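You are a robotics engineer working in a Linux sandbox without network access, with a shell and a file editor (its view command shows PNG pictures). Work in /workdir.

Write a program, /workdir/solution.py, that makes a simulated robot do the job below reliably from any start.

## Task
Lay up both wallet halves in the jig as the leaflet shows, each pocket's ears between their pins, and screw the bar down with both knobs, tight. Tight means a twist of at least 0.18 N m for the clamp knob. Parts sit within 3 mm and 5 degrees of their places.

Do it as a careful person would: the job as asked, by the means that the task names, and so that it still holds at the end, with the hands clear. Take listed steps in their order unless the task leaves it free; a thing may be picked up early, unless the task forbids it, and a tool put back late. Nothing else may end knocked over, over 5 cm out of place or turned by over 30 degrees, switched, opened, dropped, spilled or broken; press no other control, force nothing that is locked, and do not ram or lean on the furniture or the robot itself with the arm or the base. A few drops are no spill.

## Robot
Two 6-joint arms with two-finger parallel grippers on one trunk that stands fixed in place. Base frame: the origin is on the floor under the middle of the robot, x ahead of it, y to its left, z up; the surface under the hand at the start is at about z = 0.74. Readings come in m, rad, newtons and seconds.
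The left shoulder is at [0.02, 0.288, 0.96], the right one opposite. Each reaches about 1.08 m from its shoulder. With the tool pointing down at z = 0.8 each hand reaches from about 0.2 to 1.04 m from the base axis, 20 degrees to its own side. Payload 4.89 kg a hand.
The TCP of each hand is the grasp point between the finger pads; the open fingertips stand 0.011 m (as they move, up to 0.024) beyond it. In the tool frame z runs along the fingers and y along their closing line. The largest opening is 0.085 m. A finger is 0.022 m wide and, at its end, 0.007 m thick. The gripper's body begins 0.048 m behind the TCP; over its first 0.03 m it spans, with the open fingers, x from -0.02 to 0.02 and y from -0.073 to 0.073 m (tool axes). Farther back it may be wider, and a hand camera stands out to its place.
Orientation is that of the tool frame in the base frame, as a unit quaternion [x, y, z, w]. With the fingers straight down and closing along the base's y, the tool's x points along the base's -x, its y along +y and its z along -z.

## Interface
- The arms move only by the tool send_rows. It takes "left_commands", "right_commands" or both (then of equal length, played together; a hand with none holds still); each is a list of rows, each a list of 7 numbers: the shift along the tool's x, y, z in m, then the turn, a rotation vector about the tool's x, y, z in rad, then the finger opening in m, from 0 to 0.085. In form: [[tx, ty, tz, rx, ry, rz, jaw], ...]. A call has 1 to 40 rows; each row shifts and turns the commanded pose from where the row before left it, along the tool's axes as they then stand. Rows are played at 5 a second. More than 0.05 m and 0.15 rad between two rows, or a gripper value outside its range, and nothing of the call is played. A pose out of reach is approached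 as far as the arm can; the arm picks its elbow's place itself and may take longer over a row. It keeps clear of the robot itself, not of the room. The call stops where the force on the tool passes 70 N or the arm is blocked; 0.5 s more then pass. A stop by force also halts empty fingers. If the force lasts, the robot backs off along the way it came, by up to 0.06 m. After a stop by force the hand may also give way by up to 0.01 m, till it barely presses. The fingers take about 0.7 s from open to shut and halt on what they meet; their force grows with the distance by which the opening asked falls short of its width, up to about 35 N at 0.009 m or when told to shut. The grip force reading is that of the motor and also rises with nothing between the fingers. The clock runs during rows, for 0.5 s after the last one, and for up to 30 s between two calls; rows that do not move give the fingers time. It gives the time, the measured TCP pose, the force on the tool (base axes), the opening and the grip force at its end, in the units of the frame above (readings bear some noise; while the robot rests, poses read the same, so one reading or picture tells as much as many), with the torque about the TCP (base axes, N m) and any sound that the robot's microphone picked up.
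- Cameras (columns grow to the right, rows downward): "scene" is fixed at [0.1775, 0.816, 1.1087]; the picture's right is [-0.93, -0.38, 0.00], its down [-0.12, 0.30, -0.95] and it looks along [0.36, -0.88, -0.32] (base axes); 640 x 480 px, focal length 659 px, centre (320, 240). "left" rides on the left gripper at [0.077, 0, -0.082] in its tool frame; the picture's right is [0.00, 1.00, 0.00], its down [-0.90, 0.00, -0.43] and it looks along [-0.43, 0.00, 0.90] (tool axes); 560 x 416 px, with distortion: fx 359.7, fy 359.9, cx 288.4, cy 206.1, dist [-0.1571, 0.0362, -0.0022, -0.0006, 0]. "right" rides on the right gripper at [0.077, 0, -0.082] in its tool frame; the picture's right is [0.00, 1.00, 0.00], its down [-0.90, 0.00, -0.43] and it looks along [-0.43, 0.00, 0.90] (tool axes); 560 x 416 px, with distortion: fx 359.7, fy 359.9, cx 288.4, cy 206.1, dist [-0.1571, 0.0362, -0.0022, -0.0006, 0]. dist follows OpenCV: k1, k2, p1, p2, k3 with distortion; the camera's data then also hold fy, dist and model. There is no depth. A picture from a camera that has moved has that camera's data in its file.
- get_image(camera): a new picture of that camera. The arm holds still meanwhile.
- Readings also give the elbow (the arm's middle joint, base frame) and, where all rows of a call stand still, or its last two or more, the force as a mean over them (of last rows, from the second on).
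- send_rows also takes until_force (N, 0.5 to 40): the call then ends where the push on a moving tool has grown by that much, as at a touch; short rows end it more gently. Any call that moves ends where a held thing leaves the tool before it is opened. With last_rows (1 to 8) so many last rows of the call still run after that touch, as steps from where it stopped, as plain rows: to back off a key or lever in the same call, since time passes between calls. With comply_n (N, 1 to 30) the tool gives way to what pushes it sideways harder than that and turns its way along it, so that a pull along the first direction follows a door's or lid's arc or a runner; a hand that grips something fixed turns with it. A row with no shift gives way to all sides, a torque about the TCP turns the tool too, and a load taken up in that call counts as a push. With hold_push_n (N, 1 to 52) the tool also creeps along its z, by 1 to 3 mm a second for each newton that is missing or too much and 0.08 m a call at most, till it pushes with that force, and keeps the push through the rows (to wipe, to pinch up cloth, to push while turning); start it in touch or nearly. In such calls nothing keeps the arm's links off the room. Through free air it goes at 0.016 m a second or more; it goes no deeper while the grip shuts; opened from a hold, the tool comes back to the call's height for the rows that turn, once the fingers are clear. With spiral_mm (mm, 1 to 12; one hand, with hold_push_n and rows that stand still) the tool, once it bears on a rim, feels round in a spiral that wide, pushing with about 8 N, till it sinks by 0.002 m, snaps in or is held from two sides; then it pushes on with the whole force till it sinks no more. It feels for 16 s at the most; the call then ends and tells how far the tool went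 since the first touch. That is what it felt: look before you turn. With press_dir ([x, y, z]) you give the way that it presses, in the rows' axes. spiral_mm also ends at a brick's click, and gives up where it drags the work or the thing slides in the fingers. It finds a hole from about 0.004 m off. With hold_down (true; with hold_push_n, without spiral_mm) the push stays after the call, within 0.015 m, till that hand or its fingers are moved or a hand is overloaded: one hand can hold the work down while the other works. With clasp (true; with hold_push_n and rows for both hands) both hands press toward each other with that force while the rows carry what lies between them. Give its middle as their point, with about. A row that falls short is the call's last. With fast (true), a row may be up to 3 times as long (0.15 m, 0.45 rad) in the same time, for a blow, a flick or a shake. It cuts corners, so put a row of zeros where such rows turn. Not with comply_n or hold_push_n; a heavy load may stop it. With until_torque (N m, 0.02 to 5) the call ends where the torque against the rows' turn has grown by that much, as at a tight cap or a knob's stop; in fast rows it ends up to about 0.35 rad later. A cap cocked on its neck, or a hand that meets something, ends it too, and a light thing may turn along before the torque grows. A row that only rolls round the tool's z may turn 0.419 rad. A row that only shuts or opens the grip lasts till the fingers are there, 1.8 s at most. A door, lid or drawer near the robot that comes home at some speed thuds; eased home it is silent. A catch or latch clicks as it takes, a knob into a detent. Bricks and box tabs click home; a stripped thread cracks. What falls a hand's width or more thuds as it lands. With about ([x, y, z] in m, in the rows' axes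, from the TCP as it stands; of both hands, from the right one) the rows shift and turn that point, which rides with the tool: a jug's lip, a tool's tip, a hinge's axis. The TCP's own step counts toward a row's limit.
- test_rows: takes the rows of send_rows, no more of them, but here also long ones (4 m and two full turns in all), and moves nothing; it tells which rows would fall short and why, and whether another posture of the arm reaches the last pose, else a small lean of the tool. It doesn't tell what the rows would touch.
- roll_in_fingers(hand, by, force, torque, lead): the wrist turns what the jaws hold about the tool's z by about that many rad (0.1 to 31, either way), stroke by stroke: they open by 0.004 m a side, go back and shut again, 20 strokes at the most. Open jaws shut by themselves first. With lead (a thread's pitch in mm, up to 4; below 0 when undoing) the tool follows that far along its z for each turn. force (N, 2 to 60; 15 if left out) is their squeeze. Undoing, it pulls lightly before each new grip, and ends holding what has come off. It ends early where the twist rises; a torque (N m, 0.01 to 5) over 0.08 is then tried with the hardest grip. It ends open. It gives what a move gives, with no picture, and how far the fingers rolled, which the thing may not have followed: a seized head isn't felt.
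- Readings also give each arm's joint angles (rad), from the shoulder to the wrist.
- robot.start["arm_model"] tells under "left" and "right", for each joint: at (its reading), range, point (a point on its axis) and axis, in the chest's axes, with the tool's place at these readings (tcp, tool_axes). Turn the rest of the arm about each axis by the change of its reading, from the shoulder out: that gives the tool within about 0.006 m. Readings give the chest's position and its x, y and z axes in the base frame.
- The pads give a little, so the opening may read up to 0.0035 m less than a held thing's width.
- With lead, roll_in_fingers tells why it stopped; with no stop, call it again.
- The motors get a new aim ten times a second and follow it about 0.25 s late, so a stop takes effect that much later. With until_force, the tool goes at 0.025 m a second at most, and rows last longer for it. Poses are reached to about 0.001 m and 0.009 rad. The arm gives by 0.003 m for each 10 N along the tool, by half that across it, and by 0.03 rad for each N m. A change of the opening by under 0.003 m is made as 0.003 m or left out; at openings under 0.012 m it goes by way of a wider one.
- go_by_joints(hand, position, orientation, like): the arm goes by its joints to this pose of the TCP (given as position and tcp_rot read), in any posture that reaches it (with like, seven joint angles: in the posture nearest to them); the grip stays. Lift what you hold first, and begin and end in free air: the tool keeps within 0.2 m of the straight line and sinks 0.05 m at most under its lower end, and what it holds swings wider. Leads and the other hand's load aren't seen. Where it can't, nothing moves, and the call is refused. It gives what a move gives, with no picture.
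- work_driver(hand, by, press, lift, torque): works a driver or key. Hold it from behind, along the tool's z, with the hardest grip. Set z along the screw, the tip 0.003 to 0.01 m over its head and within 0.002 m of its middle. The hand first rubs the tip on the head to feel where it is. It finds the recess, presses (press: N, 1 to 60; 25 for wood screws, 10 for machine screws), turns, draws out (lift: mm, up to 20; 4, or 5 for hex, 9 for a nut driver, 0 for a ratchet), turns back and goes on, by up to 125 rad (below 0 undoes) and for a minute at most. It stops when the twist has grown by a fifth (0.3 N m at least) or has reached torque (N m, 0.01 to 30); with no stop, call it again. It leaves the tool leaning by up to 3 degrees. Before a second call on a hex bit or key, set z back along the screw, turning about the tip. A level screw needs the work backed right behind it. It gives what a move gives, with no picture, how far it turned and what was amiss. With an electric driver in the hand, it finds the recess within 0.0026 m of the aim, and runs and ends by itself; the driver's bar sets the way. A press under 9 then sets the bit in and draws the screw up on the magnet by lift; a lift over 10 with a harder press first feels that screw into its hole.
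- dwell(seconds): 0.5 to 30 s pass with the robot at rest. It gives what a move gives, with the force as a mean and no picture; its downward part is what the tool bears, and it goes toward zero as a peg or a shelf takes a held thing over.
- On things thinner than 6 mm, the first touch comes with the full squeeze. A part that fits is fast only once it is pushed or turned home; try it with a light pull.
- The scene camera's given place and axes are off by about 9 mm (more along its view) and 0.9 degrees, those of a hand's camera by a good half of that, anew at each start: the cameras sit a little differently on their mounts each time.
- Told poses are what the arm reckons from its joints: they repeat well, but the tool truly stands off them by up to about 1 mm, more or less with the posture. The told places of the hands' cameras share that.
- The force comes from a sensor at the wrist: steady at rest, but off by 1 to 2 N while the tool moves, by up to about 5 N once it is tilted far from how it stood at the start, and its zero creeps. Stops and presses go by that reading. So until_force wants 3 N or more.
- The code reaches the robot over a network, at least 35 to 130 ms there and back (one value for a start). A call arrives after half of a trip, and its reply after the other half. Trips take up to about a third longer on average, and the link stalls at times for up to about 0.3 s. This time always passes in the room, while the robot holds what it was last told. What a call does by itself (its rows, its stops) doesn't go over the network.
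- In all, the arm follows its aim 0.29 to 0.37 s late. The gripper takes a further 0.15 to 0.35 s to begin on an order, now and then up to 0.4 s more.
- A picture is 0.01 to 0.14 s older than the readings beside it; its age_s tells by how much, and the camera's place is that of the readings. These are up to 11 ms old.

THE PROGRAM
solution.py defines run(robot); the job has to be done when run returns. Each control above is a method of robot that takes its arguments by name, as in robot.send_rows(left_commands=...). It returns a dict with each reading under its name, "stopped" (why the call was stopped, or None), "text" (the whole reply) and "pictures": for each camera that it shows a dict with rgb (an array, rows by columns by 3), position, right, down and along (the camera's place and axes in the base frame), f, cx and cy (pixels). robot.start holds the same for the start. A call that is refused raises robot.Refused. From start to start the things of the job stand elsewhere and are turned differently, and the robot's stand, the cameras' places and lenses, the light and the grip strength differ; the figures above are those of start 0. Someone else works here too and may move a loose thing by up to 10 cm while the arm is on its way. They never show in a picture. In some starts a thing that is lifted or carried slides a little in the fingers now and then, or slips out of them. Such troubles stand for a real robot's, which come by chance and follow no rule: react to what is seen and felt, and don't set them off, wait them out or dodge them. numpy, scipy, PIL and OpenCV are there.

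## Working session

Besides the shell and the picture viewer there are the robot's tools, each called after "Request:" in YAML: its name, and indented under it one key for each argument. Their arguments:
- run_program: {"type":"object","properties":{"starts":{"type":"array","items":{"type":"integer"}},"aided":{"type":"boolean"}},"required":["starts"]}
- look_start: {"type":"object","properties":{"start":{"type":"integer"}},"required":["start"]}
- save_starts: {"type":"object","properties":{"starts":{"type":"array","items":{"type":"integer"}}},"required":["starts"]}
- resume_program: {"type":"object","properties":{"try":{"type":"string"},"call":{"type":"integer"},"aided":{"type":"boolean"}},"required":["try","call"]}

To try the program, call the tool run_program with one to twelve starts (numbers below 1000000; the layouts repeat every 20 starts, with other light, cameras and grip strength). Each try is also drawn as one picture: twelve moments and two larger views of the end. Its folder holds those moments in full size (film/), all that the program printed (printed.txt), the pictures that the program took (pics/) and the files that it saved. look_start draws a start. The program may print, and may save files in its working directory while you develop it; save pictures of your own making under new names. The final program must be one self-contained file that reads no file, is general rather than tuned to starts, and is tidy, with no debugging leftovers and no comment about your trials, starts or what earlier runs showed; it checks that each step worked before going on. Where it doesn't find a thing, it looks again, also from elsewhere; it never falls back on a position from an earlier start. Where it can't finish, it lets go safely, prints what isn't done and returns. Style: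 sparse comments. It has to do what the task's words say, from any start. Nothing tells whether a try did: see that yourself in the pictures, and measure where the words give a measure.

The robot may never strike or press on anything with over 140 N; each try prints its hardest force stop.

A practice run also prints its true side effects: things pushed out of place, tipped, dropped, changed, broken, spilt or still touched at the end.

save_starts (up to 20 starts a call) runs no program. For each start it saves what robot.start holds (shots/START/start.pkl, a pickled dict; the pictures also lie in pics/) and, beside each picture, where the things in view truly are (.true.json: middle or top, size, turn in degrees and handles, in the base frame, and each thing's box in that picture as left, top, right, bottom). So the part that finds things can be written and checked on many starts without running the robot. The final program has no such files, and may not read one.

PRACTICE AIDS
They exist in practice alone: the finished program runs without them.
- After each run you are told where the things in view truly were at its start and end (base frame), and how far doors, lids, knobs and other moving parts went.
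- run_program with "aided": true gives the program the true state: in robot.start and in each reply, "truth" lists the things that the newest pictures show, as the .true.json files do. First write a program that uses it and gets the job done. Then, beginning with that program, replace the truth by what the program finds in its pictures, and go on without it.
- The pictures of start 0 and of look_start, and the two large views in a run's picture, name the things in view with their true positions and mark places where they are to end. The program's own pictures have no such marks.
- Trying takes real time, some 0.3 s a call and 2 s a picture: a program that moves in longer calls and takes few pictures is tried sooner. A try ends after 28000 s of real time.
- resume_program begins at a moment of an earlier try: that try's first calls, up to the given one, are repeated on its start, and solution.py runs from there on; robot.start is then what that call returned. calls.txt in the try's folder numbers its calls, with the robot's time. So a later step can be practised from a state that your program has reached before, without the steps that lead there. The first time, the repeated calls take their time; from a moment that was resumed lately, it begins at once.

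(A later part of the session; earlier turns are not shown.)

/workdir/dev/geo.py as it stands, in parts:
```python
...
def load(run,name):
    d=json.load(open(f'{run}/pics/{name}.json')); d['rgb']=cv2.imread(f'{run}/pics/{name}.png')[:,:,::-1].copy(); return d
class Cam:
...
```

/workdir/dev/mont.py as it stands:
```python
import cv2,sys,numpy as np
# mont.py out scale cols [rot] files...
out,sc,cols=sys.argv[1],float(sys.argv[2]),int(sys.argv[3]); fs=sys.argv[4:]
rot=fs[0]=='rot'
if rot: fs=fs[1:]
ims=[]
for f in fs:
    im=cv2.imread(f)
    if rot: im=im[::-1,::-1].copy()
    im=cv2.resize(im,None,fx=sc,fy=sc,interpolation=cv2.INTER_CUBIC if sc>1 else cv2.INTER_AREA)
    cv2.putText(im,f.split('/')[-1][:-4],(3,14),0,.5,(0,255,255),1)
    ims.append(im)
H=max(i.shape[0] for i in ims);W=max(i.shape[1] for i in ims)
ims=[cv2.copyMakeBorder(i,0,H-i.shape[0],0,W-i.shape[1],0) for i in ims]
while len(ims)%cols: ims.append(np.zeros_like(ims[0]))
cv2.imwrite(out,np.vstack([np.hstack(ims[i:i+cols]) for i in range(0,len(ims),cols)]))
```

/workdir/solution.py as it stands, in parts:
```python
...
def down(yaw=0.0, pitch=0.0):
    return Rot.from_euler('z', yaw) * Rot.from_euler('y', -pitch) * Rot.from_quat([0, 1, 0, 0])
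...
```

View /tmp/a.png

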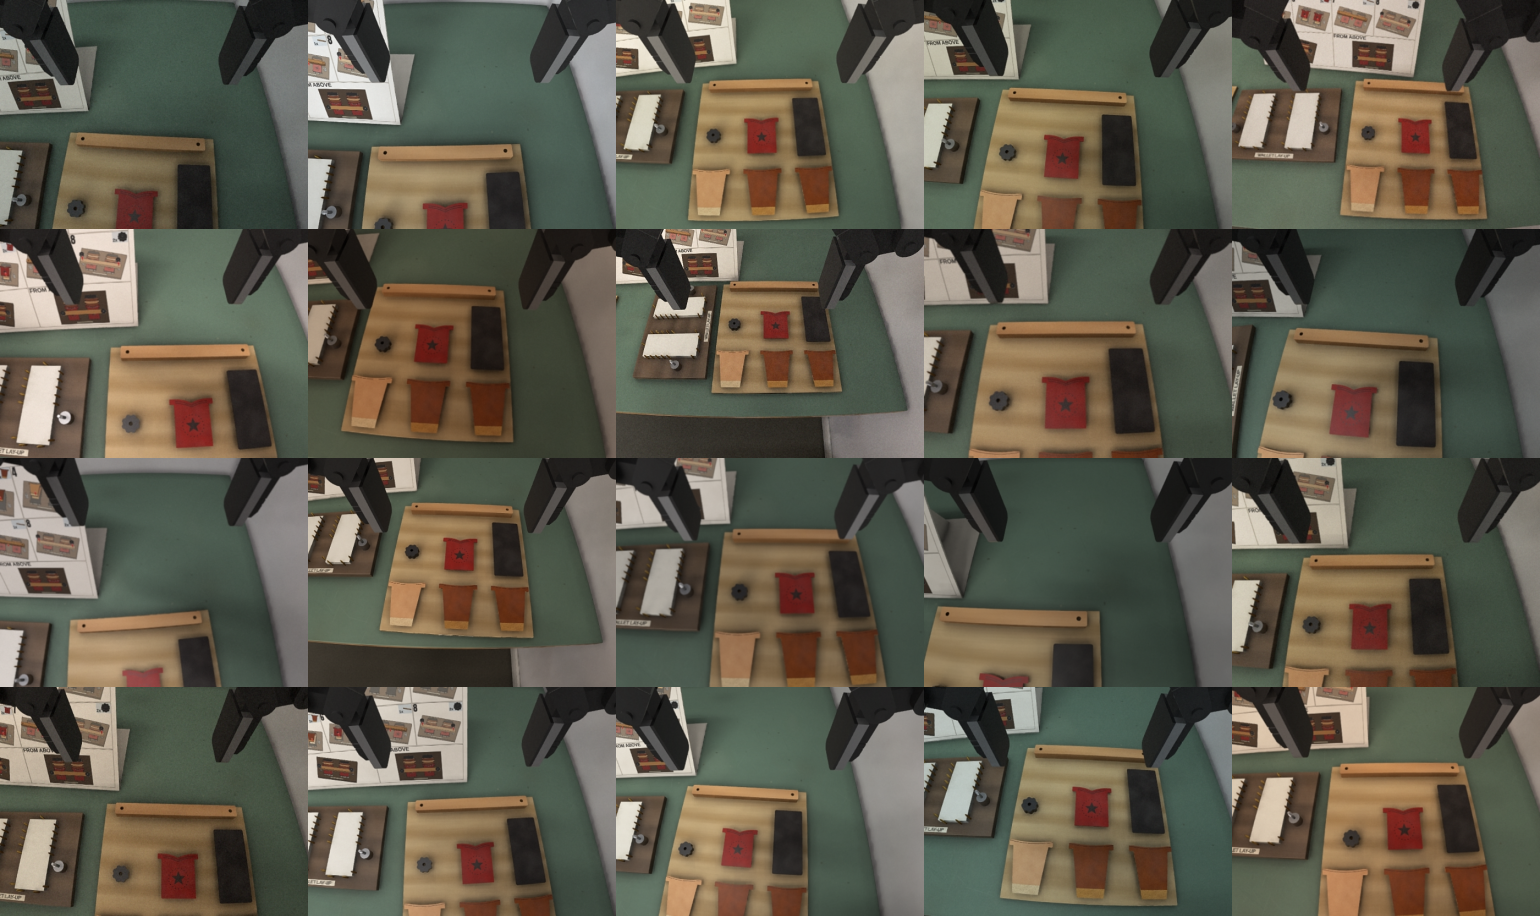

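```bash
cd /workdir/dev; cat > chk.py <<'E'
from geo import *
import glob
for run in ('004_start12',):
  for f in sorted(glob.glob(f'../runs/{run}/pic*.pkl'))[::2]:
    o=pickle.load(open(f,'rb')); h=list(o['pictures'])[0]
    if h=='scene': continue
    c=Cam(o['pictures'][h]); L=o['last']; R=Rot.from_quat(L[h+'_tcp_rot']).as_matrix(); p=np.array(L[h+'_position'])
    print(h,p,(R.T@(c.p-p)*1000).round(1),(R.T@c.R[:,2]).round(4),(R.T@c.R[:,0]).round(4),o['pictures'][h]['age_s'],o['pictures'][h]['rgb'].mean((0,1)).round())
print(o.keys(),o['pictures'][h].keys())
E
python chk.py; head -c 1500 ../runs/004_start12/solution.py >/dev/null; sed -n '/^def run/,$p' ../runs/004_start12/solution.py
```

```text
left [0.5902 0.0207 0.9223] [ 77.    1.2 -81.3] [-0.4312 -0.0022  0.9022] [0.0011 1.     0.0029] 0.047 [85. 82. 72.]
left [0.5546 0.0199 0.8876] [ 76.9   1.2 -81.3] [-0.43   -0.0015  0.9028] [0.0018 1.     0.0026] 0.028 [89. 87. 78.]
left [0.6248 0.029  0.945 ] [ 78.   -0.1 -81.3] [-4.313e-01  9.000e-04  9.022e-01] [ 8.e-04  1.e+00 -7.e-04] 0.031 [80. 80. 72.]
left [0.5721 0.0203 0.9578] [ 77.    0.9 -80.9] [-0.4301 -0.003   0.9028] [6.0e-04 1.0e+00 3.6e-03] 0.049 [95. 91. 79.]
left [0.625  0.0117 0.9454] [ 75.9   0.1 -81.2] [-0.4277  0.0016  0.9039] [ 0.0012  1.     -0.0012] 0.055 [81. 80. 73.]
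left [0.5737 0.0197 0.9587] [ 77.2   1.4 -81.2] [-0.4314 -0.0021  0.9022] [-0.0011  1.      0.0018] 0.026 [93. 89. 77.]
left [0.6627 0.07   0.85  ] [ 76.9   1.1 -81.3] [-0.4295 -0.0026  0.9031] [-2.0e-04  1.0e+00  2.8e-03] 0.03 [96. 92. 83.]
left [0.5024 0.3302 0.8264] [ 77.    0.9 -80.8] [-0.4314 -0.0014  0.9022] [1.0e-04 1.0e+00 1.6e-03] 0.033 [88. 74. 57.]
left [0.6317 0.43   0.8575] [ 76.9   1.2 -81. ] [-0.4308 -0.0019  0.9024] [2.0e-04 1.0e+00 2.2e-03] 0.042 [80. 73. 60.]
right [0.5901 0.0203 0.9226] [ 76.2  -0.6 -81.5] [-0.4308 -0.0028  0.9024] [-8.0e-04  1.0e+00  2.7e-03] 0.045 [95. 89. 77.]
right [0.554  0.0203 0.8869] [ 75.8  -0.6 -81.4] [-0.4291 -0.0019  0.9033] [3.0e-04 1.0e+00 2.2e-03] 0.049 [90. 85. 75.]
right [0.6249 0.029  0.9447] [ 76.7   1.2 -81.6] [-4.327e-01 -9.000e-04  9.015e-01] [-8.e-04  1.e+00  6.e-04] 0.032 [78. 76. 68.]
right [0.5729 0.0199 0.958 ] [ 76.2  -0.5 -81.4] [-0.4314 -0.0014  0.9021] [0.0011 1.     0.0021] 0.05 [101.  95.  81.]
right [0.6253 0.0109 0.9452] [ 77.6  -0.8 -81.6] [-4.281e-01 -4.000e-04  9.037e-01] [9.e-04 1.e+00 9.e-04] 0.033 [86. 84. 75.]
right [0.5723 0.0206 0.958 ] [ 76.1  -0.5 -81.4] [-0.431  -0.0031  0.9024] [6.0e-04 1.0e+00 3.7e-03] 0.051 [104.  97.  83.]
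right [ 0.663  -0.0308  0.8498] [ 76.6  -0.6 -81.5] [-0.4316 -0.0016  0.9021] [5.e-04 1.e+00 2.e-03] 0.055 [99. 92. 82.]
right [ 0.5143 -0.2876  0.8269] [ 76.2  -1.  -82. ] [-0.4307 -0.0019  0.9025] [1.0e-04 1.0e+00 2.1e-03] 0.025 [85. 70. 54.]
right [ 0.6444 -0.3871  0.8561] [ 76.5  -0.8 -82. ] [-0.4312 -0.0017  0.9023] [2.e-04 1.e+00 2.e-03] 0.027 [79. 70. 58.]
right [ 0.7424 -0.2869  0.8956] [ 76.1  -0.7 -82. ] [-0.4297 -0.0029  0.903 ] [-0.0016  1.      0.0024] 0.053 [82. 77. 64.]
dict_keys(['stopped', 'text', 'taken', 'truth', 'pictures', 'last']) dict_keys(['position', 'right', 'down', 'along', 'f', 'cx', 'cy', 'fy', 'dist', 'model', 'age_s', 'rgb'])
def run(robot):
    b = Bot(robot)
    J = np.array([.625, .02, .77])
    b.move('right', [.5, -.4, 1.05], down())
    b.move('left', [.5, .4, 1.05], down())
    def view(h, T, yaw, pitch, d):
        R = down(yaw, pitch)
        ax = R.apply([-.43, 0, .9]); cam = T - d * ax
        b.move(h, cam - R.apply([.077, 0, -.082]), R, still=2); b.pic(h)
    for h, sg in (('left', 1), ('right', -1)):
        b.move(h, [.6, .02, 1.0], down())
        for yaw, pitch, d in ((0, 0, .26), (0, -.3, .23), (0, .35, .24), (-.8, 0, .26), (-1.57, -.2, .28), (-1.57, .3, .26), (0, 0, .3), (.8, 0, .26), (1.57, -.2, .28), (1.57, .3, .26), (0, 0, .3)):
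            view(h, J, yaw, pitch, d)
        view(h, J + [-.025, sg * .11, .015], 0, .4, .17)
        view(h, J + [.03, sg * .05, 0], 0, -.1, .18)
        b.move(h, [.6, sg * .3, .95], down())
        B = np.array([.577, .33, .76]) if h == 'left' else np.array([.59, -.287, .76])
        view(h, B, 0, -.2, .33)
        view(h, B + [-.1, 0, 0], 0, -.3, .17)
        view(h, B + [0.012, 0, 0], 0, -.3, .17)
        view(h, B + [0.035, sg*.1, 0], 0, -.3, .2)
        view(h, B + [0.005, -sg*.1, 0], 0, -.3, .16)
        if h == 'right':
            view(h, B + [0.138, 0, 0], 0, -.3, .24)
        b.move(h, [.5, sg * .4, 1.0], down())
```

```bash
cd /workdir/dev; python - <<'E'
from geo import *
for c in ('left','right'):
  A=[]
  for s in range(20):
    st=pickle.load(open(f'../shots/{s}/start.pkl','rb')); cam=Cam(st['pictures'][c]); R=Rot.from_quat(st[c+'_tcp_rot']).as_matrix()
    A.append([*(R.T@(cam.p-np.array(st[c+'_position']))*1000),np.degrees(np.arcsin(-(R.T@cam.R[:,2])[0])),np.degrees(np.arcsin(cam.R[0,2]))])
  print(c,np.mean(A,0).round(2),np.std(A,0).round(2))
print({k:v for k,v in st['pictures']['scene'].items() if k!='rgb'})
E
cd ..; P=runs/006_start12/pics; Q=runs/007_start12/pics; ls runs/008_start12/pics $Q | tr '\n' ' '; python dev/mont.py /tmp/a.png 0.9 3 rot $P/223_right.png $P/226_right.png $P/228_right.png $P/232_right.png $P/234_right.png $P/238_right.png $Q/260_right.png $Q/264_right.png $Q/266_right.png $Q/270_right.png $Q/272_right.png $Q/282_right.png
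```

```text
left [ 76.82   0.32 -81.14  25.49  25.5 ] [0.94 0.81 0.15 0.05 0.06]
right [ 76.78  -0.23 -81.72  25.5   25.51] [0.74 0.67 0.19 0.05 0.06]
{'position': array([0.3827, 0.8326, 1.0754]), 'right': array([-0.9758, -0.2186,  0.    ]), 'down': array([-0.0647,  0.2888, -0.9552]), 'along': array([ 0.2088, -0.9321, -0.2959]), 'f': 659.4, 'cx': 320.0, 'cy': 240.0, 'age_s': 0.031}
runs/007_start12/pics: 260_right.json 260_right.png 262_right.json 262_right.png 264_right.json 264_right.png 266_right.json 266_right.png 268_right.json 268_right.png 270_right.json 270_right.png 272_right.json 272_right.png 282_right.json 282_right.png  runs/008_start12/pics: 285_right.json 285_right.png 288_right.json 288_right.png 291_right.json 291_right.png 293_right.json 293_right.png 
```

View /tmp/a.png

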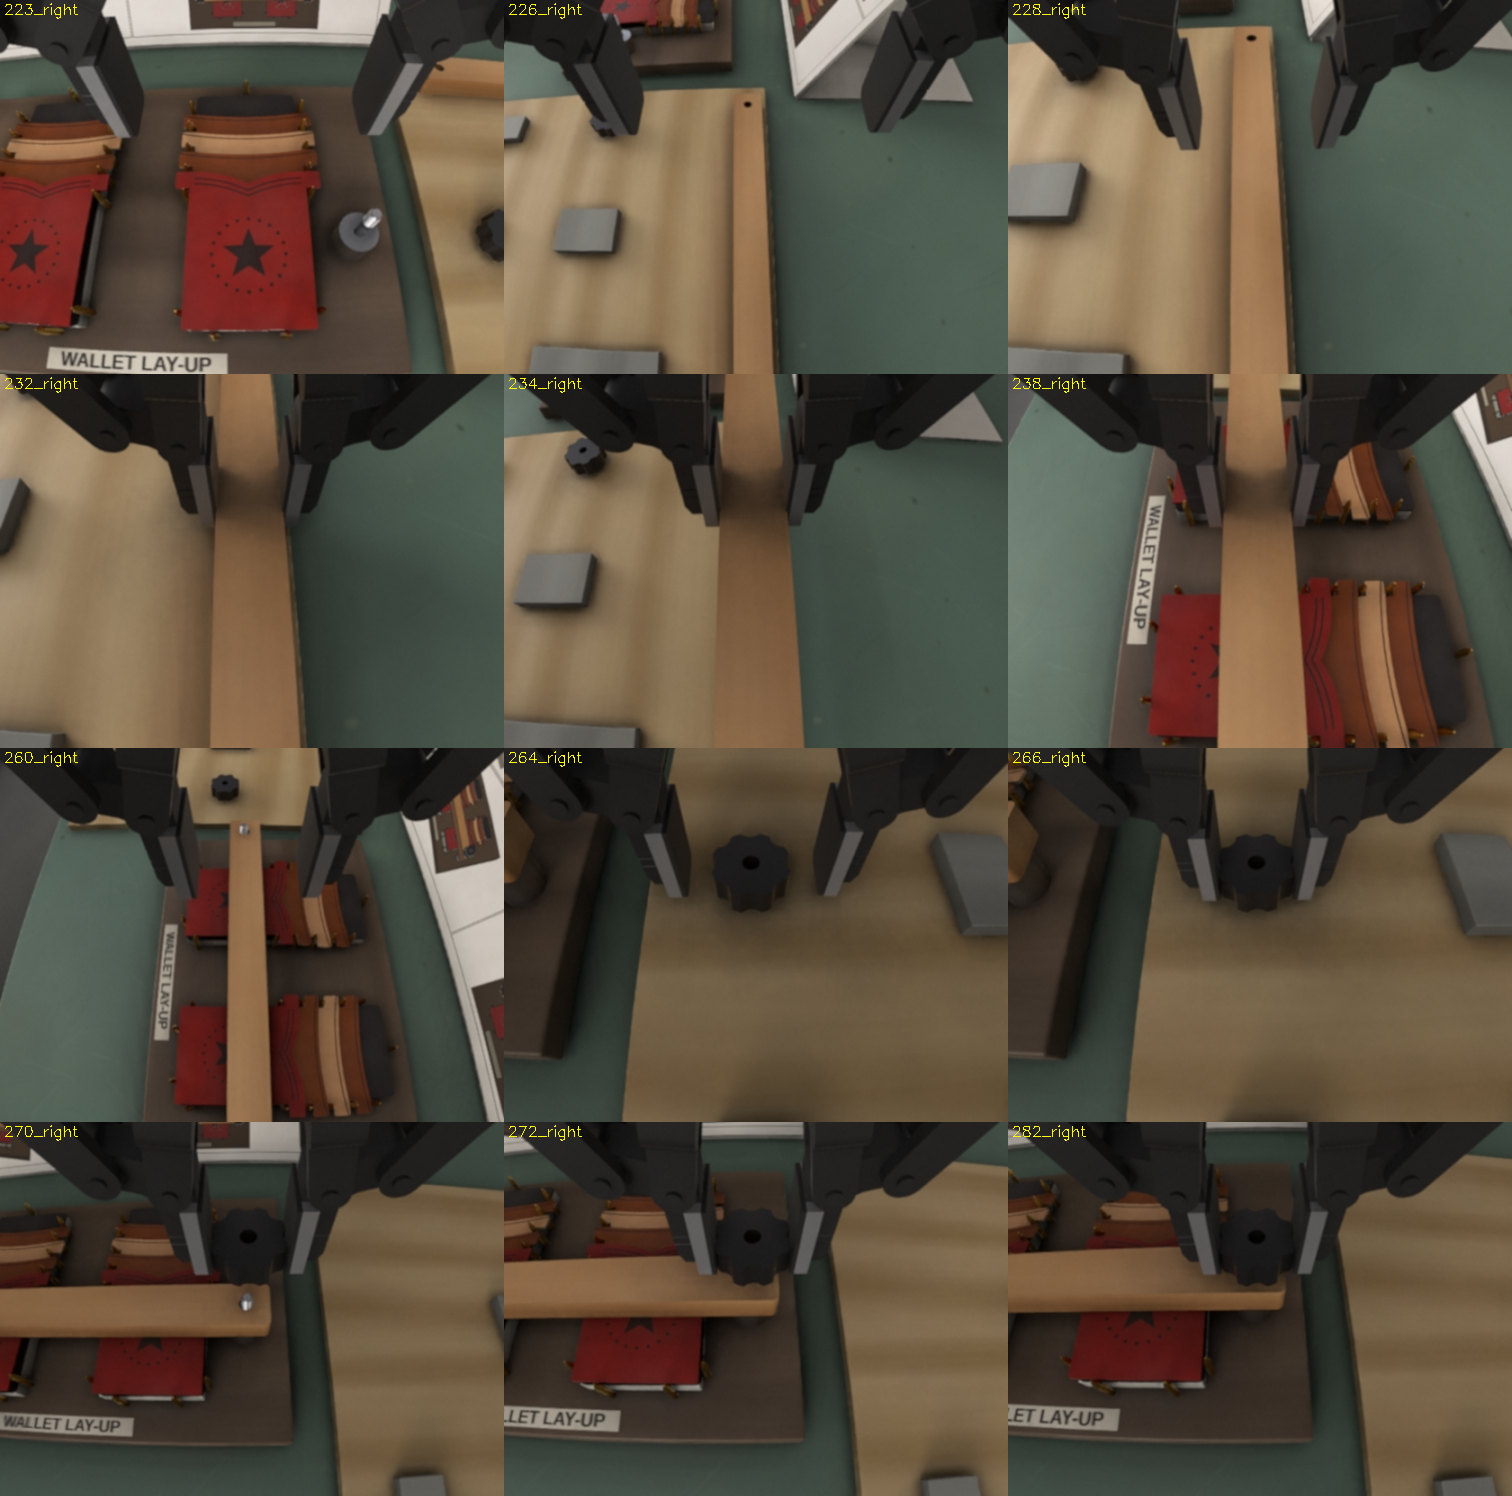

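```bash
mkdir -p /workdir/dev/src; cd /workdir/dev; cat > src/1_core.py <<'E'
"""Lay up both wallet halves in the jig and screw the clamp bar down.

Things are described by their edges, in millimetres: x runs toward the ears,
y to the left, z up from the underside. Poses are 4 x 4 matrices in metres.
"""
from dataclasses import dataclass, field

import cv2
import numpy as np
from numpy.linalg import inv, norm
from scipy.ndimage import gaussian_filter1d
from scipy.spatial.transform import Rotation

MM = 0.001
TABLE = 0.74
BOARD = TABLE + 9 * MM
RISER = TABLE + 18 * MM


class Trouble(Exception):
    """A step that could not be done."""


# Poses

def frame(x=0.0, y=0.0, z=0.0, yaw=0.0, pitch=0.0):
    pose = np.eye(4)
    pose[:3, :3] = Rotation.from_euler('ZY', [yaw, pitch]).as_matrix()
    pose[:3, 3] = x, y, z
    return pose


def twist(vector):
    pose = np.eye(4)
    pose[:3, :3] = Rotation.from_rotvec(vector[3:]).as_matrix()
    pose[:3, 3] = vector[:3]
    return pose


def difference(a, b):
    """Shift and turn from pose a to pose b, in a's axes."""
    step = inv(a) @ b
    return np.r_[step[:3, 3], Rotation.from_matrix(step[:3, :3]).as_rotvec()]


def placed(pose, points):
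    return points @ pose[:3, :3].T + pose[:3, 3]


def raised(pose, height):
    return frame(z=height) @ pose


def heading(pose):
    return np.arctan2(pose[1, 0], pose[0, 0])


def lean(pose):
    return np.arccos(min(1.0, abs(pose[2, 2])))


def wrap(angle, period=2 * np.pi):
    return (angle + period / 2) % period - period / 2


def unit(vectors):
    return vectors / (norm(vectors, axis=-1, keepdims=True) + 1e-12)


DOWN = frame(pitch=np.pi)
MOUNT = frame(76.8 * MM, 0, -81.4 * MM, pitch=-np.radians(25.5)) @ frame(yaw=np.pi / 2)


# Shapes

class Rim:
    """Silhouette of an upright prism. The colour falls along `tint` going outward."""

    def __init__(self, outline, low, high, tint, spacing=3.0, near=True):
        outline = np.array(outline, float)
        ends = np.roll(outline, -1, axis=0)
        points, tangents = [], []
        for a, b in zip(outline, ends):
            count = max(1, round(norm(b - a) / spacing))
            points += [a + (b - a) * (i + 0.5) / count for i in range(count)]
            tangents += [unit(b - a)] * count
        self.points = np.array(points) * MM
        self.tangents = np.c_[tangents, np.zeros(len(points))]
        self.normals = np.cross(self.tangents, [0, 0, 1])
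        self.low, self.high, self.tint, self.near = low * MM, high * MM, tint, near

    def edges(self, eye):
        facing = ((eye[:2] - self.points) * self.normals[:, :2]).sum(1) > 0
        points = np.c_[self.points, np.where(facing, self.low, self.high)]
        keep = ~facing | self.near
        return points[keep], self.tangents[keep], self.normals[keep]


class Posts:
    """Both flanks of upright round posts, at the given (height, radius) levels."""

    def __init__(self, places, levels, tint):
        rows = np.array([(*place, *level) for place in places for level in levels]) * MM
        self.axis, self.radius, self.tint = rows[:, :3], rows[:, 3:], tint

    def edges(self, eye):
        side = unit(np.cross(eye - self.axis, [0, 0, 1]))
        points = np.r_[self.axis + side * self.radius, self.axis - side * self.radius]
        return points, np.tile([0.0, 0.0, 1.0], (len(points), 1)), np.r_[side, -side]


def oblong(x0, x1, y0, y1):
    return [(x0, y0), (x1, y0), (x1, y1), (x0, y1)]


def circle(x, y, radius, count=16):
    angles = np.arange(count) * 2 * np.pi / count
    return np.c_[x + radius * np.cos(angles), y + radius * np.sin(angles)]


def mirrored(half):
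    """A closed outline from its right half, given from back to front."""
    return half + [(x, -y) for x, y in reversed(half) if y]


def box(x0, x1, y0, y1, z0, z1):
    return np.array([[x0, y0, z0], [x1, y1, z1]]) * MM


@dataclass(eq=False)
class Shape:
    name: str
    features: list
    solids: list
    top: float
    patches: list = field(default_factory=list)
    period: float = 2 * np.pi

    def edges(self, eye):
        """Points, tangents, outward normals and tints of the edges seen from `eye`."""
        rows = []
        for feature in self.features:
            points, tangents, normals = feature.edges(eye)
            rows.append((points, tangents, normals, np.tile(unit(np.array(feature.tint, float)), (len(points), 1))))
        return [np.concatenate(column) for column in zip(*rows)]

    def blocks(self, pose):
        return [(pose, solid) for solid in self.solids]


# Pictures

def fingertip(gap):
    """How far the fingertips stand beyond the TCP at this opening."""
    return np.sqrt(0.0575 ** 2 - (gap / 2 - 0.0057) ** 2) - 0.033


def gripper_blocks(tool, gap):
    y, z = gap / 2 / MM, fingertip(gap) / MM
    solids = [box(-40, 40, -78, 78, -70, -44)]
    for sign in (1, -1):
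        solids.append(box(-12.5, 12.5, *sorted((sign * (y - 1), sign * (y + 10))), z - 42, z + 1))
        solids.append(box(-15, 15, *sorted((sign * (y + 4), sign * (y + 24))), -50, z - 24))
        solids.append(box(-20, 20, *sorted((sign * (y + 4), sign * 76)), -50, z - 38))
    return [(tool, solid) for solid in solids]


class View:
    """A picture with its camera. `fix` leads from the told to the true camera pose."""

    def __init__(self, picture, fix=np.eye(4), gap=None):
        left, _, right = np.linalg.svd(np.array([picture[k] for k in ('right', 'down', 'along')]).T)
        self.told = frame(*picture['position'])
        self.told[:3, :3] = left @ right
        self.pose = self.told @ fix
        self.tool = self.told @ inv(MOUNT)
        self.blocks = [] if gap is None else gripper_blocks(self.tool, gap)
        self.image = np.asarray(picture['rgb'], np.float32)
        self.focal = np.array([picture['f'], picture.get('fy', picture['f'])])
        self.centre = np.array([picture['cx'], picture['cy']])
        self.lens = picture.get('dist', np.zeros(5))

    def project(self, points, pose=None):
        q = placed(inv(self.pose if pose is None else pose), points)
        depth = np.maximum(q[..., 2], 1e-3)
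        x, y = q[..., 0] / depth, q[..., 1] / depth
        k1, k2, p1, p2, k3 = self.lens
        r = x * x + y * y
        gain = 1 + r * (k1 + r * (k2 + r * k3))
        bent = np.stack([x * gain + 2 * p1 * x * y + p2 * (r + 2 * x * x),
                         y * gain + 2 * p2 * x * y + p1 * (r + 2 * y * y)], -1)
        return np.clip(bent * self.focal + self.centre, -1e4, 1e4)

    def sees(self, points, blocks=(), border=4):
        pixels = self.project(points)
        seen = ((pixels > border) & (pixels < np.array(self.image.shape[1::-1]) - 1 - border)).all(-1)
        for pose, solid in [*self.blocks, *blocks]:
            back = inv(pose)
            eye = placed(back, self.pose[:3, 3])
            shares = (solid - eye) / (placed(back, points) - eye + 1e-12)[..., None, :]
            enter, leave = shares.min(-2).max(-1), shares.max(-2).min(-1)
            seen &= (enter > leave) | (enter > 1) | (leave < 0)
        return seen

    def sample(self, pixels):
        grid = pixels.reshape(len(pixels), -1, 2).astype(np.float32)
        colours = cv2.remap(self.image, grid, None, cv2.INTER_LINEAR, borderMode=cv2.BORDER_REPLICATE)
        return colours.reshape(*pixels.shape[:-1], 3)

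    def trace(self, shape, pose, blocks, reach):
        """For each visible model edge: its point, the pixel found, the normal there and the strength."""
        points, tangents, normals, tints = shape.edges(placed(inv(pose), self.pose[:3, 3]))
        seen = self.sees(placed(pose, points), [*blocks, *shape.blocks(pose)])
        points, tangents, normals, tints = points[seen], tangents[seen], normals[seen], tints[seen]
        if not len(points):
            return points, np.zeros((0, 2)), np.zeros((0, 2)), np.zeros(0)
        pixels = self.project(placed(pose, points))
        along = unit(self.project(placed(pose, points + 0.1 * MM * tangents)) - pixels)
        across = along[:, ::-1] * [1, -1]
        outward = self.project(placed(pose, points + 0.1 * MM * normals)) - pixels
        across *= np.sign((outward * across).sum(1, keepdims=True))

        steps = np.arange(-reach - 2, reach + 2.1, 0.5)
        line = pixels[:, None] + across[:, None] * steps[:, None]
        profile = sum(self.sample(line + along[:, None] * k) for k in (-1.5, 0, 1.5)) / 3
        slope = -2 * gaussian_filter1d(profile, 1.6, axis=1, order=1, mode='nearest')
        signed = (slope * tints[:, None]).sum(2)
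        response = np.where(tints.any(1, keepdims=True), signed, norm(slope, axis=2))
        rows = np.arange(len(points))
        best = (response * np.exp(-0.7 * (steps / reach) ** 2) * (abs(steps) <= reach)).argmax(1)
        # The tint picks the edge; the whole change of colour there gives its exact place.
        change = (slope * unit(slope[rows, best])[:, None]).sum(2)
        peak = np.where(abs(np.arange(len(steps)) - best[:, None]) <= 2, change, -np.inf).argmax(1)
        before, at, after = (change[rows, peak + k] for k in (-1, 0, 1))
        offset = steps[peak] + 0.25 * (before - after) / np.minimum(before - 2 * at + after, -1e-6)
        strength = np.where((at >= before) & (at >= after), response[rows, best], 0)
        return points, pixels + across * np.clip(offset, -20, 20)[:, None], across, strength


@dataclass
class Fit:
    pose: np.ndarray
    fix: np.ndarray
    seen: int
    matched: int

    @property
    def share(self):
        return self.matched / max(self.seen, 1)


FLAT = np.array([30, 30, 0.02, 0.1, 0.1, 500]) * MM
NEARLY_FLAT = np.array([30, 30, 0.7, 3, 3, 500]) * MM
FREE = np.array([30, 30, 30, 300, 300, 300]) * MM
FIXED = np.full(6, 1e-6)
FAINT = 1.5


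def fit(views, shape, guess, spread=FLAT, blocks=(), reaches=(9, 6, 4, 3, 3), fix_spread=FIXED):
    """Move the shape, and the camera's mount if free, until the edges lie on the pictures'."""
    prior = np.r_[spread, fix_spread] ** -2
    free = np.flatnonzero(prior < 1e11)
    cameras = [view.pose for view in views]
    state = np.zeros(12)

    def misses(state, traces):
        pose, fix = guess @ twist(state[:6]), twist(state[6:])
        return np.concatenate([((view.project(placed(pose, points), camera @ fix) - found) * across).sum(1)
                               for view, camera, (points, found, across, _) in zip(views, cameras, traces)])

    for reach in reaches:
        traces = [view.trace(shape, guess @ twist(state[:6]), blocks, reach) for view in views]
        strength = np.concatenate([trace[3] for trace in traces])
        trust = np.clip((strength - FAINT) / (3 * FAINT), 0, 1)
        for _ in range(4):
            miss = misses(state, traces)
            slopes = np.array([misses(state + 1e-6 * np.eye(12)[i], traces) - miss for i in free]) / 1e-6
            weighted = slopes * trust / (1 + (miss / (0.33 * reach)) ** 2) ** 2
            state[free] -= np.linalg.solve(weighted @ slopes.T + np.diag(prior[free]),
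                                           weighted @ miss + prior[free] * state[free])
        for view, camera in zip(views, cameras):
            view.pose = camera @ twist(state[6:])
    matched = (abs(misses(state, traces)) < 1.2) & (strength > FAINT)
    return Fit(guess @ twist(state[:6]), twist(state[6:]), len(matched), int(matched.sum()))
E
cat > src/2_models.py <<'E'


# The things

BRIGHT, DARK, ANY = (1, 1, 1), (-1, -1, -1), (0, 0, 0)
LEATHER = 1.6
BED_Y, BED_TOP = 56, 27
STUD_X, STUD_Y, STUD_TOP, SPACER_TOP = -22, 110, 60, 35
PINS = [(x, bed + y) for bed in (BED_Y, -BED_Y) for x in (-58, 0, 14, 28, 42, 56) for y in (33, -33)]
STUDS = [(STUD_X, STUD_Y), (STUD_X, -STUD_Y)]

JIG = Shape('jig', [
    *(Rim(oblong(-66, 70, y - 29.6, y + 29.6), 17, BED_TOP, (0, 0, 1), 4) for y in (BED_Y, -BED_Y)),
    Rim(oblong(-90, 90, -135, 135), 0, 17, (1, -1, 0), 5, near=False),
    Rim(oblong(-86.5, -76, -45, 45), 17, 17, BRIGHT),
    *(Rim(circle(x, y, 10, 20), 17, SPACER_TOP, (-1, 0, 2), near=False) for x, y in STUDS),
    Posts(PINS, [(z, 1.5) for z in (23, 27, 31, 34.5)], (0, 1, -1)),
], [box(-65, 69, y - 29, y + 29, 17, 26.5) for y in (BED_Y, -BED_Y)]
    + [box(x - 3, x + 3, y - 3, y + 3, 17, STUD_TOP) for x, y in STUDS], BED_TOP)

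SKIVED = mirrored([(-43, -20.5), (33, -30), (33, -37.5), (43, -37.5), (42, -25), (41.2, -12), (41, 0)])
TOOLED = mirrored([(-39, -30), (29, -30), (29, -37.5), (39, -37.5), (39, -20), (36, -10), (32, 0)])
TAN = Shape('tan pocket', [Rim(SKIVED, 0, LEATHER, (1, -1.2, 0))], [], LEATHER)
NATURAL = Shape('natural pocket', [Rim(SKIVED, 0, LEATHER, (1, 0, 0))], [], LEATHER)
RED = Shape('red pocket', [Rim(TOOLED, 0, LEATHER, (1, -2, 0))], [], LEATHER)
LINING = Shape('lining', [Rim(oblong(-68, 68, -30, 30), 0, LEATHER, DARK)], [], LEATHER)
E
cat > lib.py <<'E'
import glob,json,pickle,os,sys
_D=os.path.dirname(os.path.abspath(__file__))
for _f in sorted(glob.glob(_D+'/src/[0-8]_*.py')): exec(compile(open(_f).read(),_f,'exec'))
def loadpic(run,name):
    d=json.load(open(f'{_D}/../{run}/pics/{name}.json')); d['rgb']=cv2.imread(f'{_D}/../{run}/pics/{name}.png')[:,:,::-1].copy(); return d
def show(T): return f'({T[0,3]*1e3:.1f} {T[1,3]*1e3:.1f} {T[2,3]*1e3:.1f} | yaw {np.degrees(heading(T)):.2f} pitch {np.degrees(-np.arcsin(T[2,0])):.2f} roll {np.degrees(np.arcsin(T[2,1])):.2f})'
def overlay(view,items,scale=2,blocks=(),gain=1.3,mask=True):
    im=cv2.resize(np.clip(view.image*gain,0,255).astype(np.uint8),None,fx=scale,fy=scale,interpolation=cv2.INTER_CUBIC)
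    for it in items:
        shape,pose=it[:2]; bl=it[2] if len(it)>2 else blocks
        pts,found,across,st=view.trace(shape,pose,bl,3)
        if not len(pts): continue
        px=view.project(placed(pose,pts)); miss=((px-found)*across).sum(1)
        for p,m,s in zip(px,miss,st):
            c=(0,255,0) if abs(m)<1.2 and s>FAINT else (255,0,255) if s>FAINT else (0,128,255)
            cv2.circle(im,tuple((((p+.5)*scale-.5)*16).astype(int)),20,c,-1,cv2.LINE_AA,4)
    return im[::-1,::-1]
def ortho(view,pose,z,hu,hv,res,gain=1.3):
    U,V=np.meshgrid(np.arange(hu,-hu,-res),np.arange(hv,-hv,-res),indexing='ij')
    px=view.project(placed(pose,np.stack([U,V,np.full_like(U,z)],-1)*MM)).astype(np.float32)
    return np.clip(cv2.remap(view.image,px,None,cv2.INTER_CUBIC)*gain,0,255).astype(np.uint8)
def draw(im,pts,hu,hv,res,c=(0,255,255)):
    p=np.array(pts,float); q=np.c_[(hv-p[:,1])/res,(hu-p[:,0])/res]
    ov=im.copy(); cv2.polylines(ov,[(q*16).astype(np.int32)],True,c,1,cv2.LINE_AA,4); return cv2.addWeighted(im,.4,ov,.6,0)
def save(f,ims,cols=None):
    if isinstance(ims,list):
        cols=cols or len(ims); H=max(i.shape[0] for i in ims);W=max(i.shape[1] for i in ims)
        ims=[cv2.copyMakeBorder(np.ascontiguousarray(i),0,H-i.shape[0],0,W-i.shape[1],0) for i in ims]
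        while len(ims)%cols: ims.append(np.zeros_like(ims[0]))
        ims=np.vstack([np.hstack(ims[i:i+cols]) for i in range(0,len(ims),cols)])
    cv2.imwrite(f,np.ascontiguousarray(ims[:,:,::-1]))
E
cat > t1.py <<'E'
from lib import *
import time
out={}
for h in ('left','right'):
    names=sorted(os.path.basename(f)[:-4] for f in glob.glob(f'../runs/004_start12/pics/*_{h}.png'))[1:14]
    vs=[View(loadpic('runs/004_start12',n),gap=.085) for n in names]
    t=time.time()
    f=fit(vs,JIG,frame(.625,.02,TABLE),reaches=(16,12,8,5,3,3),fix_spread=np.array([6,6,6,12,12,12])*MM)
    print(h,show(f.pose),(difference(np.eye(4),f.fix)*1e3).round(2),f.seen,f.share,time.time()-t)
    out[h]=f.fix,f.pose
    for v in vs:
        g=fit([v],JIG,f.pose,NEARLY_FLAT); print('  ',(difference(f.pose,g.pose)*1e3).round(2),g.seen,round(g.share,2))
    if h=='left': save('/tmp/a.png',[overlay(vs[i],[(JIG,f.pose)],1.5) for i in (1,4,11,12)],2)
pickle.dump(out,open('fix12.pkl','wb'))
E
python t1.py
```

```text
left (625.0 20.3 740.0 | yaw 0.06 pitch 0.01 roll -0.00) [ 2.08 -7.64 -8.74 -9.53 11.32  5.2 ] 7644 0.8205128205128205 0.8613522052764893
   [-0.07  0.16  0.15  0.41  2.39  0.39] 578 0.72
   [ 0.16  0.11 -0.03  0.36  2.09 -0.54] 597 0.75
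   [-0.05  0.21  0.11 -0.42  1.71  1.05] 590 0.7
   [-0.16 -0.03  0.36 -3.18  2.96  0.06] 634 0.88
   [-0.06 -0.08  0.25 -5.35  1.85 -0.11] 654 0.94
   [ 0.   -0.01  0.18 -5.96  3.96 -0.28] 602 0.91
   [ 0.07 -0.18 -0.3  -0.3   2.91  0.68] 588 0.79
   [-0.13  0.06 -0.25  1.92  4.17  0.61] 633 0.88
   [-0.2   0.17 -0.52  2.79  3.33 -1.01] 653 0.89
   [-0.11  0.34 -0.87  1.64  4.52  0.23] 603 0.92
   [ 0.03  0.23 -0.09  0.02  2.76  0.39] 588 0.81
   [-0.38 -0.12  0.22 -2.83  4.05 -3.97] 444 0.74
   [-0.23 -0.05 -0.02 -2.08  3.26  0.02] 476 0.78
right (625.1 19.6 740.0 | yaw 0.14 pitch 0.00 roll -0.00) [ 1.22  0.14 -2.98 -8.04  4.11 11.55] 7318 0.7682426892593605 0.7896270751953125
   [ 0.06 -0.07 -0.03 -0.01  2.9  -0.1 ] 568 0.69
   [-0.55 -0.03  0.1   0.11  1.73 -0.4 ] 546 0.74
   [ 0.28  0.27  0.04 -0.25  1.18  0.53] 579 0.64
   [-0.27 -0.    0.2  -3.83  3.13 -1.03] 605 0.86
   [-0.08  0.08 -0.05 -5.02  1.23 -0.48] 601 0.86
   [ 0.02 -0.33  0.31 -6.56  2.52 -0.28] 602 0.93
   [ 0.21  0.21 -0.07  0.19  2.75 -0.3 ] 584 0.78
   [ 0.09  0.06 -0.34  3.12  4.79  0.33] 604 0.84
   [-0.1  -0.21 -0.16  2.88  2.71 -1.11] 601 0.82
   [-0.23  0.56 -0.85  2.41  3.4  -0.01] 603 0.88
   [ 0.17 -0.15 -0.04  0.05  2.69  0.11] 582 0.79
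   [-0.18  0.52 -0.03  1.9   1.28  5.07] 415 0.67
   [-0.63  0.02 -0.02  1.62  2.25 -1.97] 420 0.71
```

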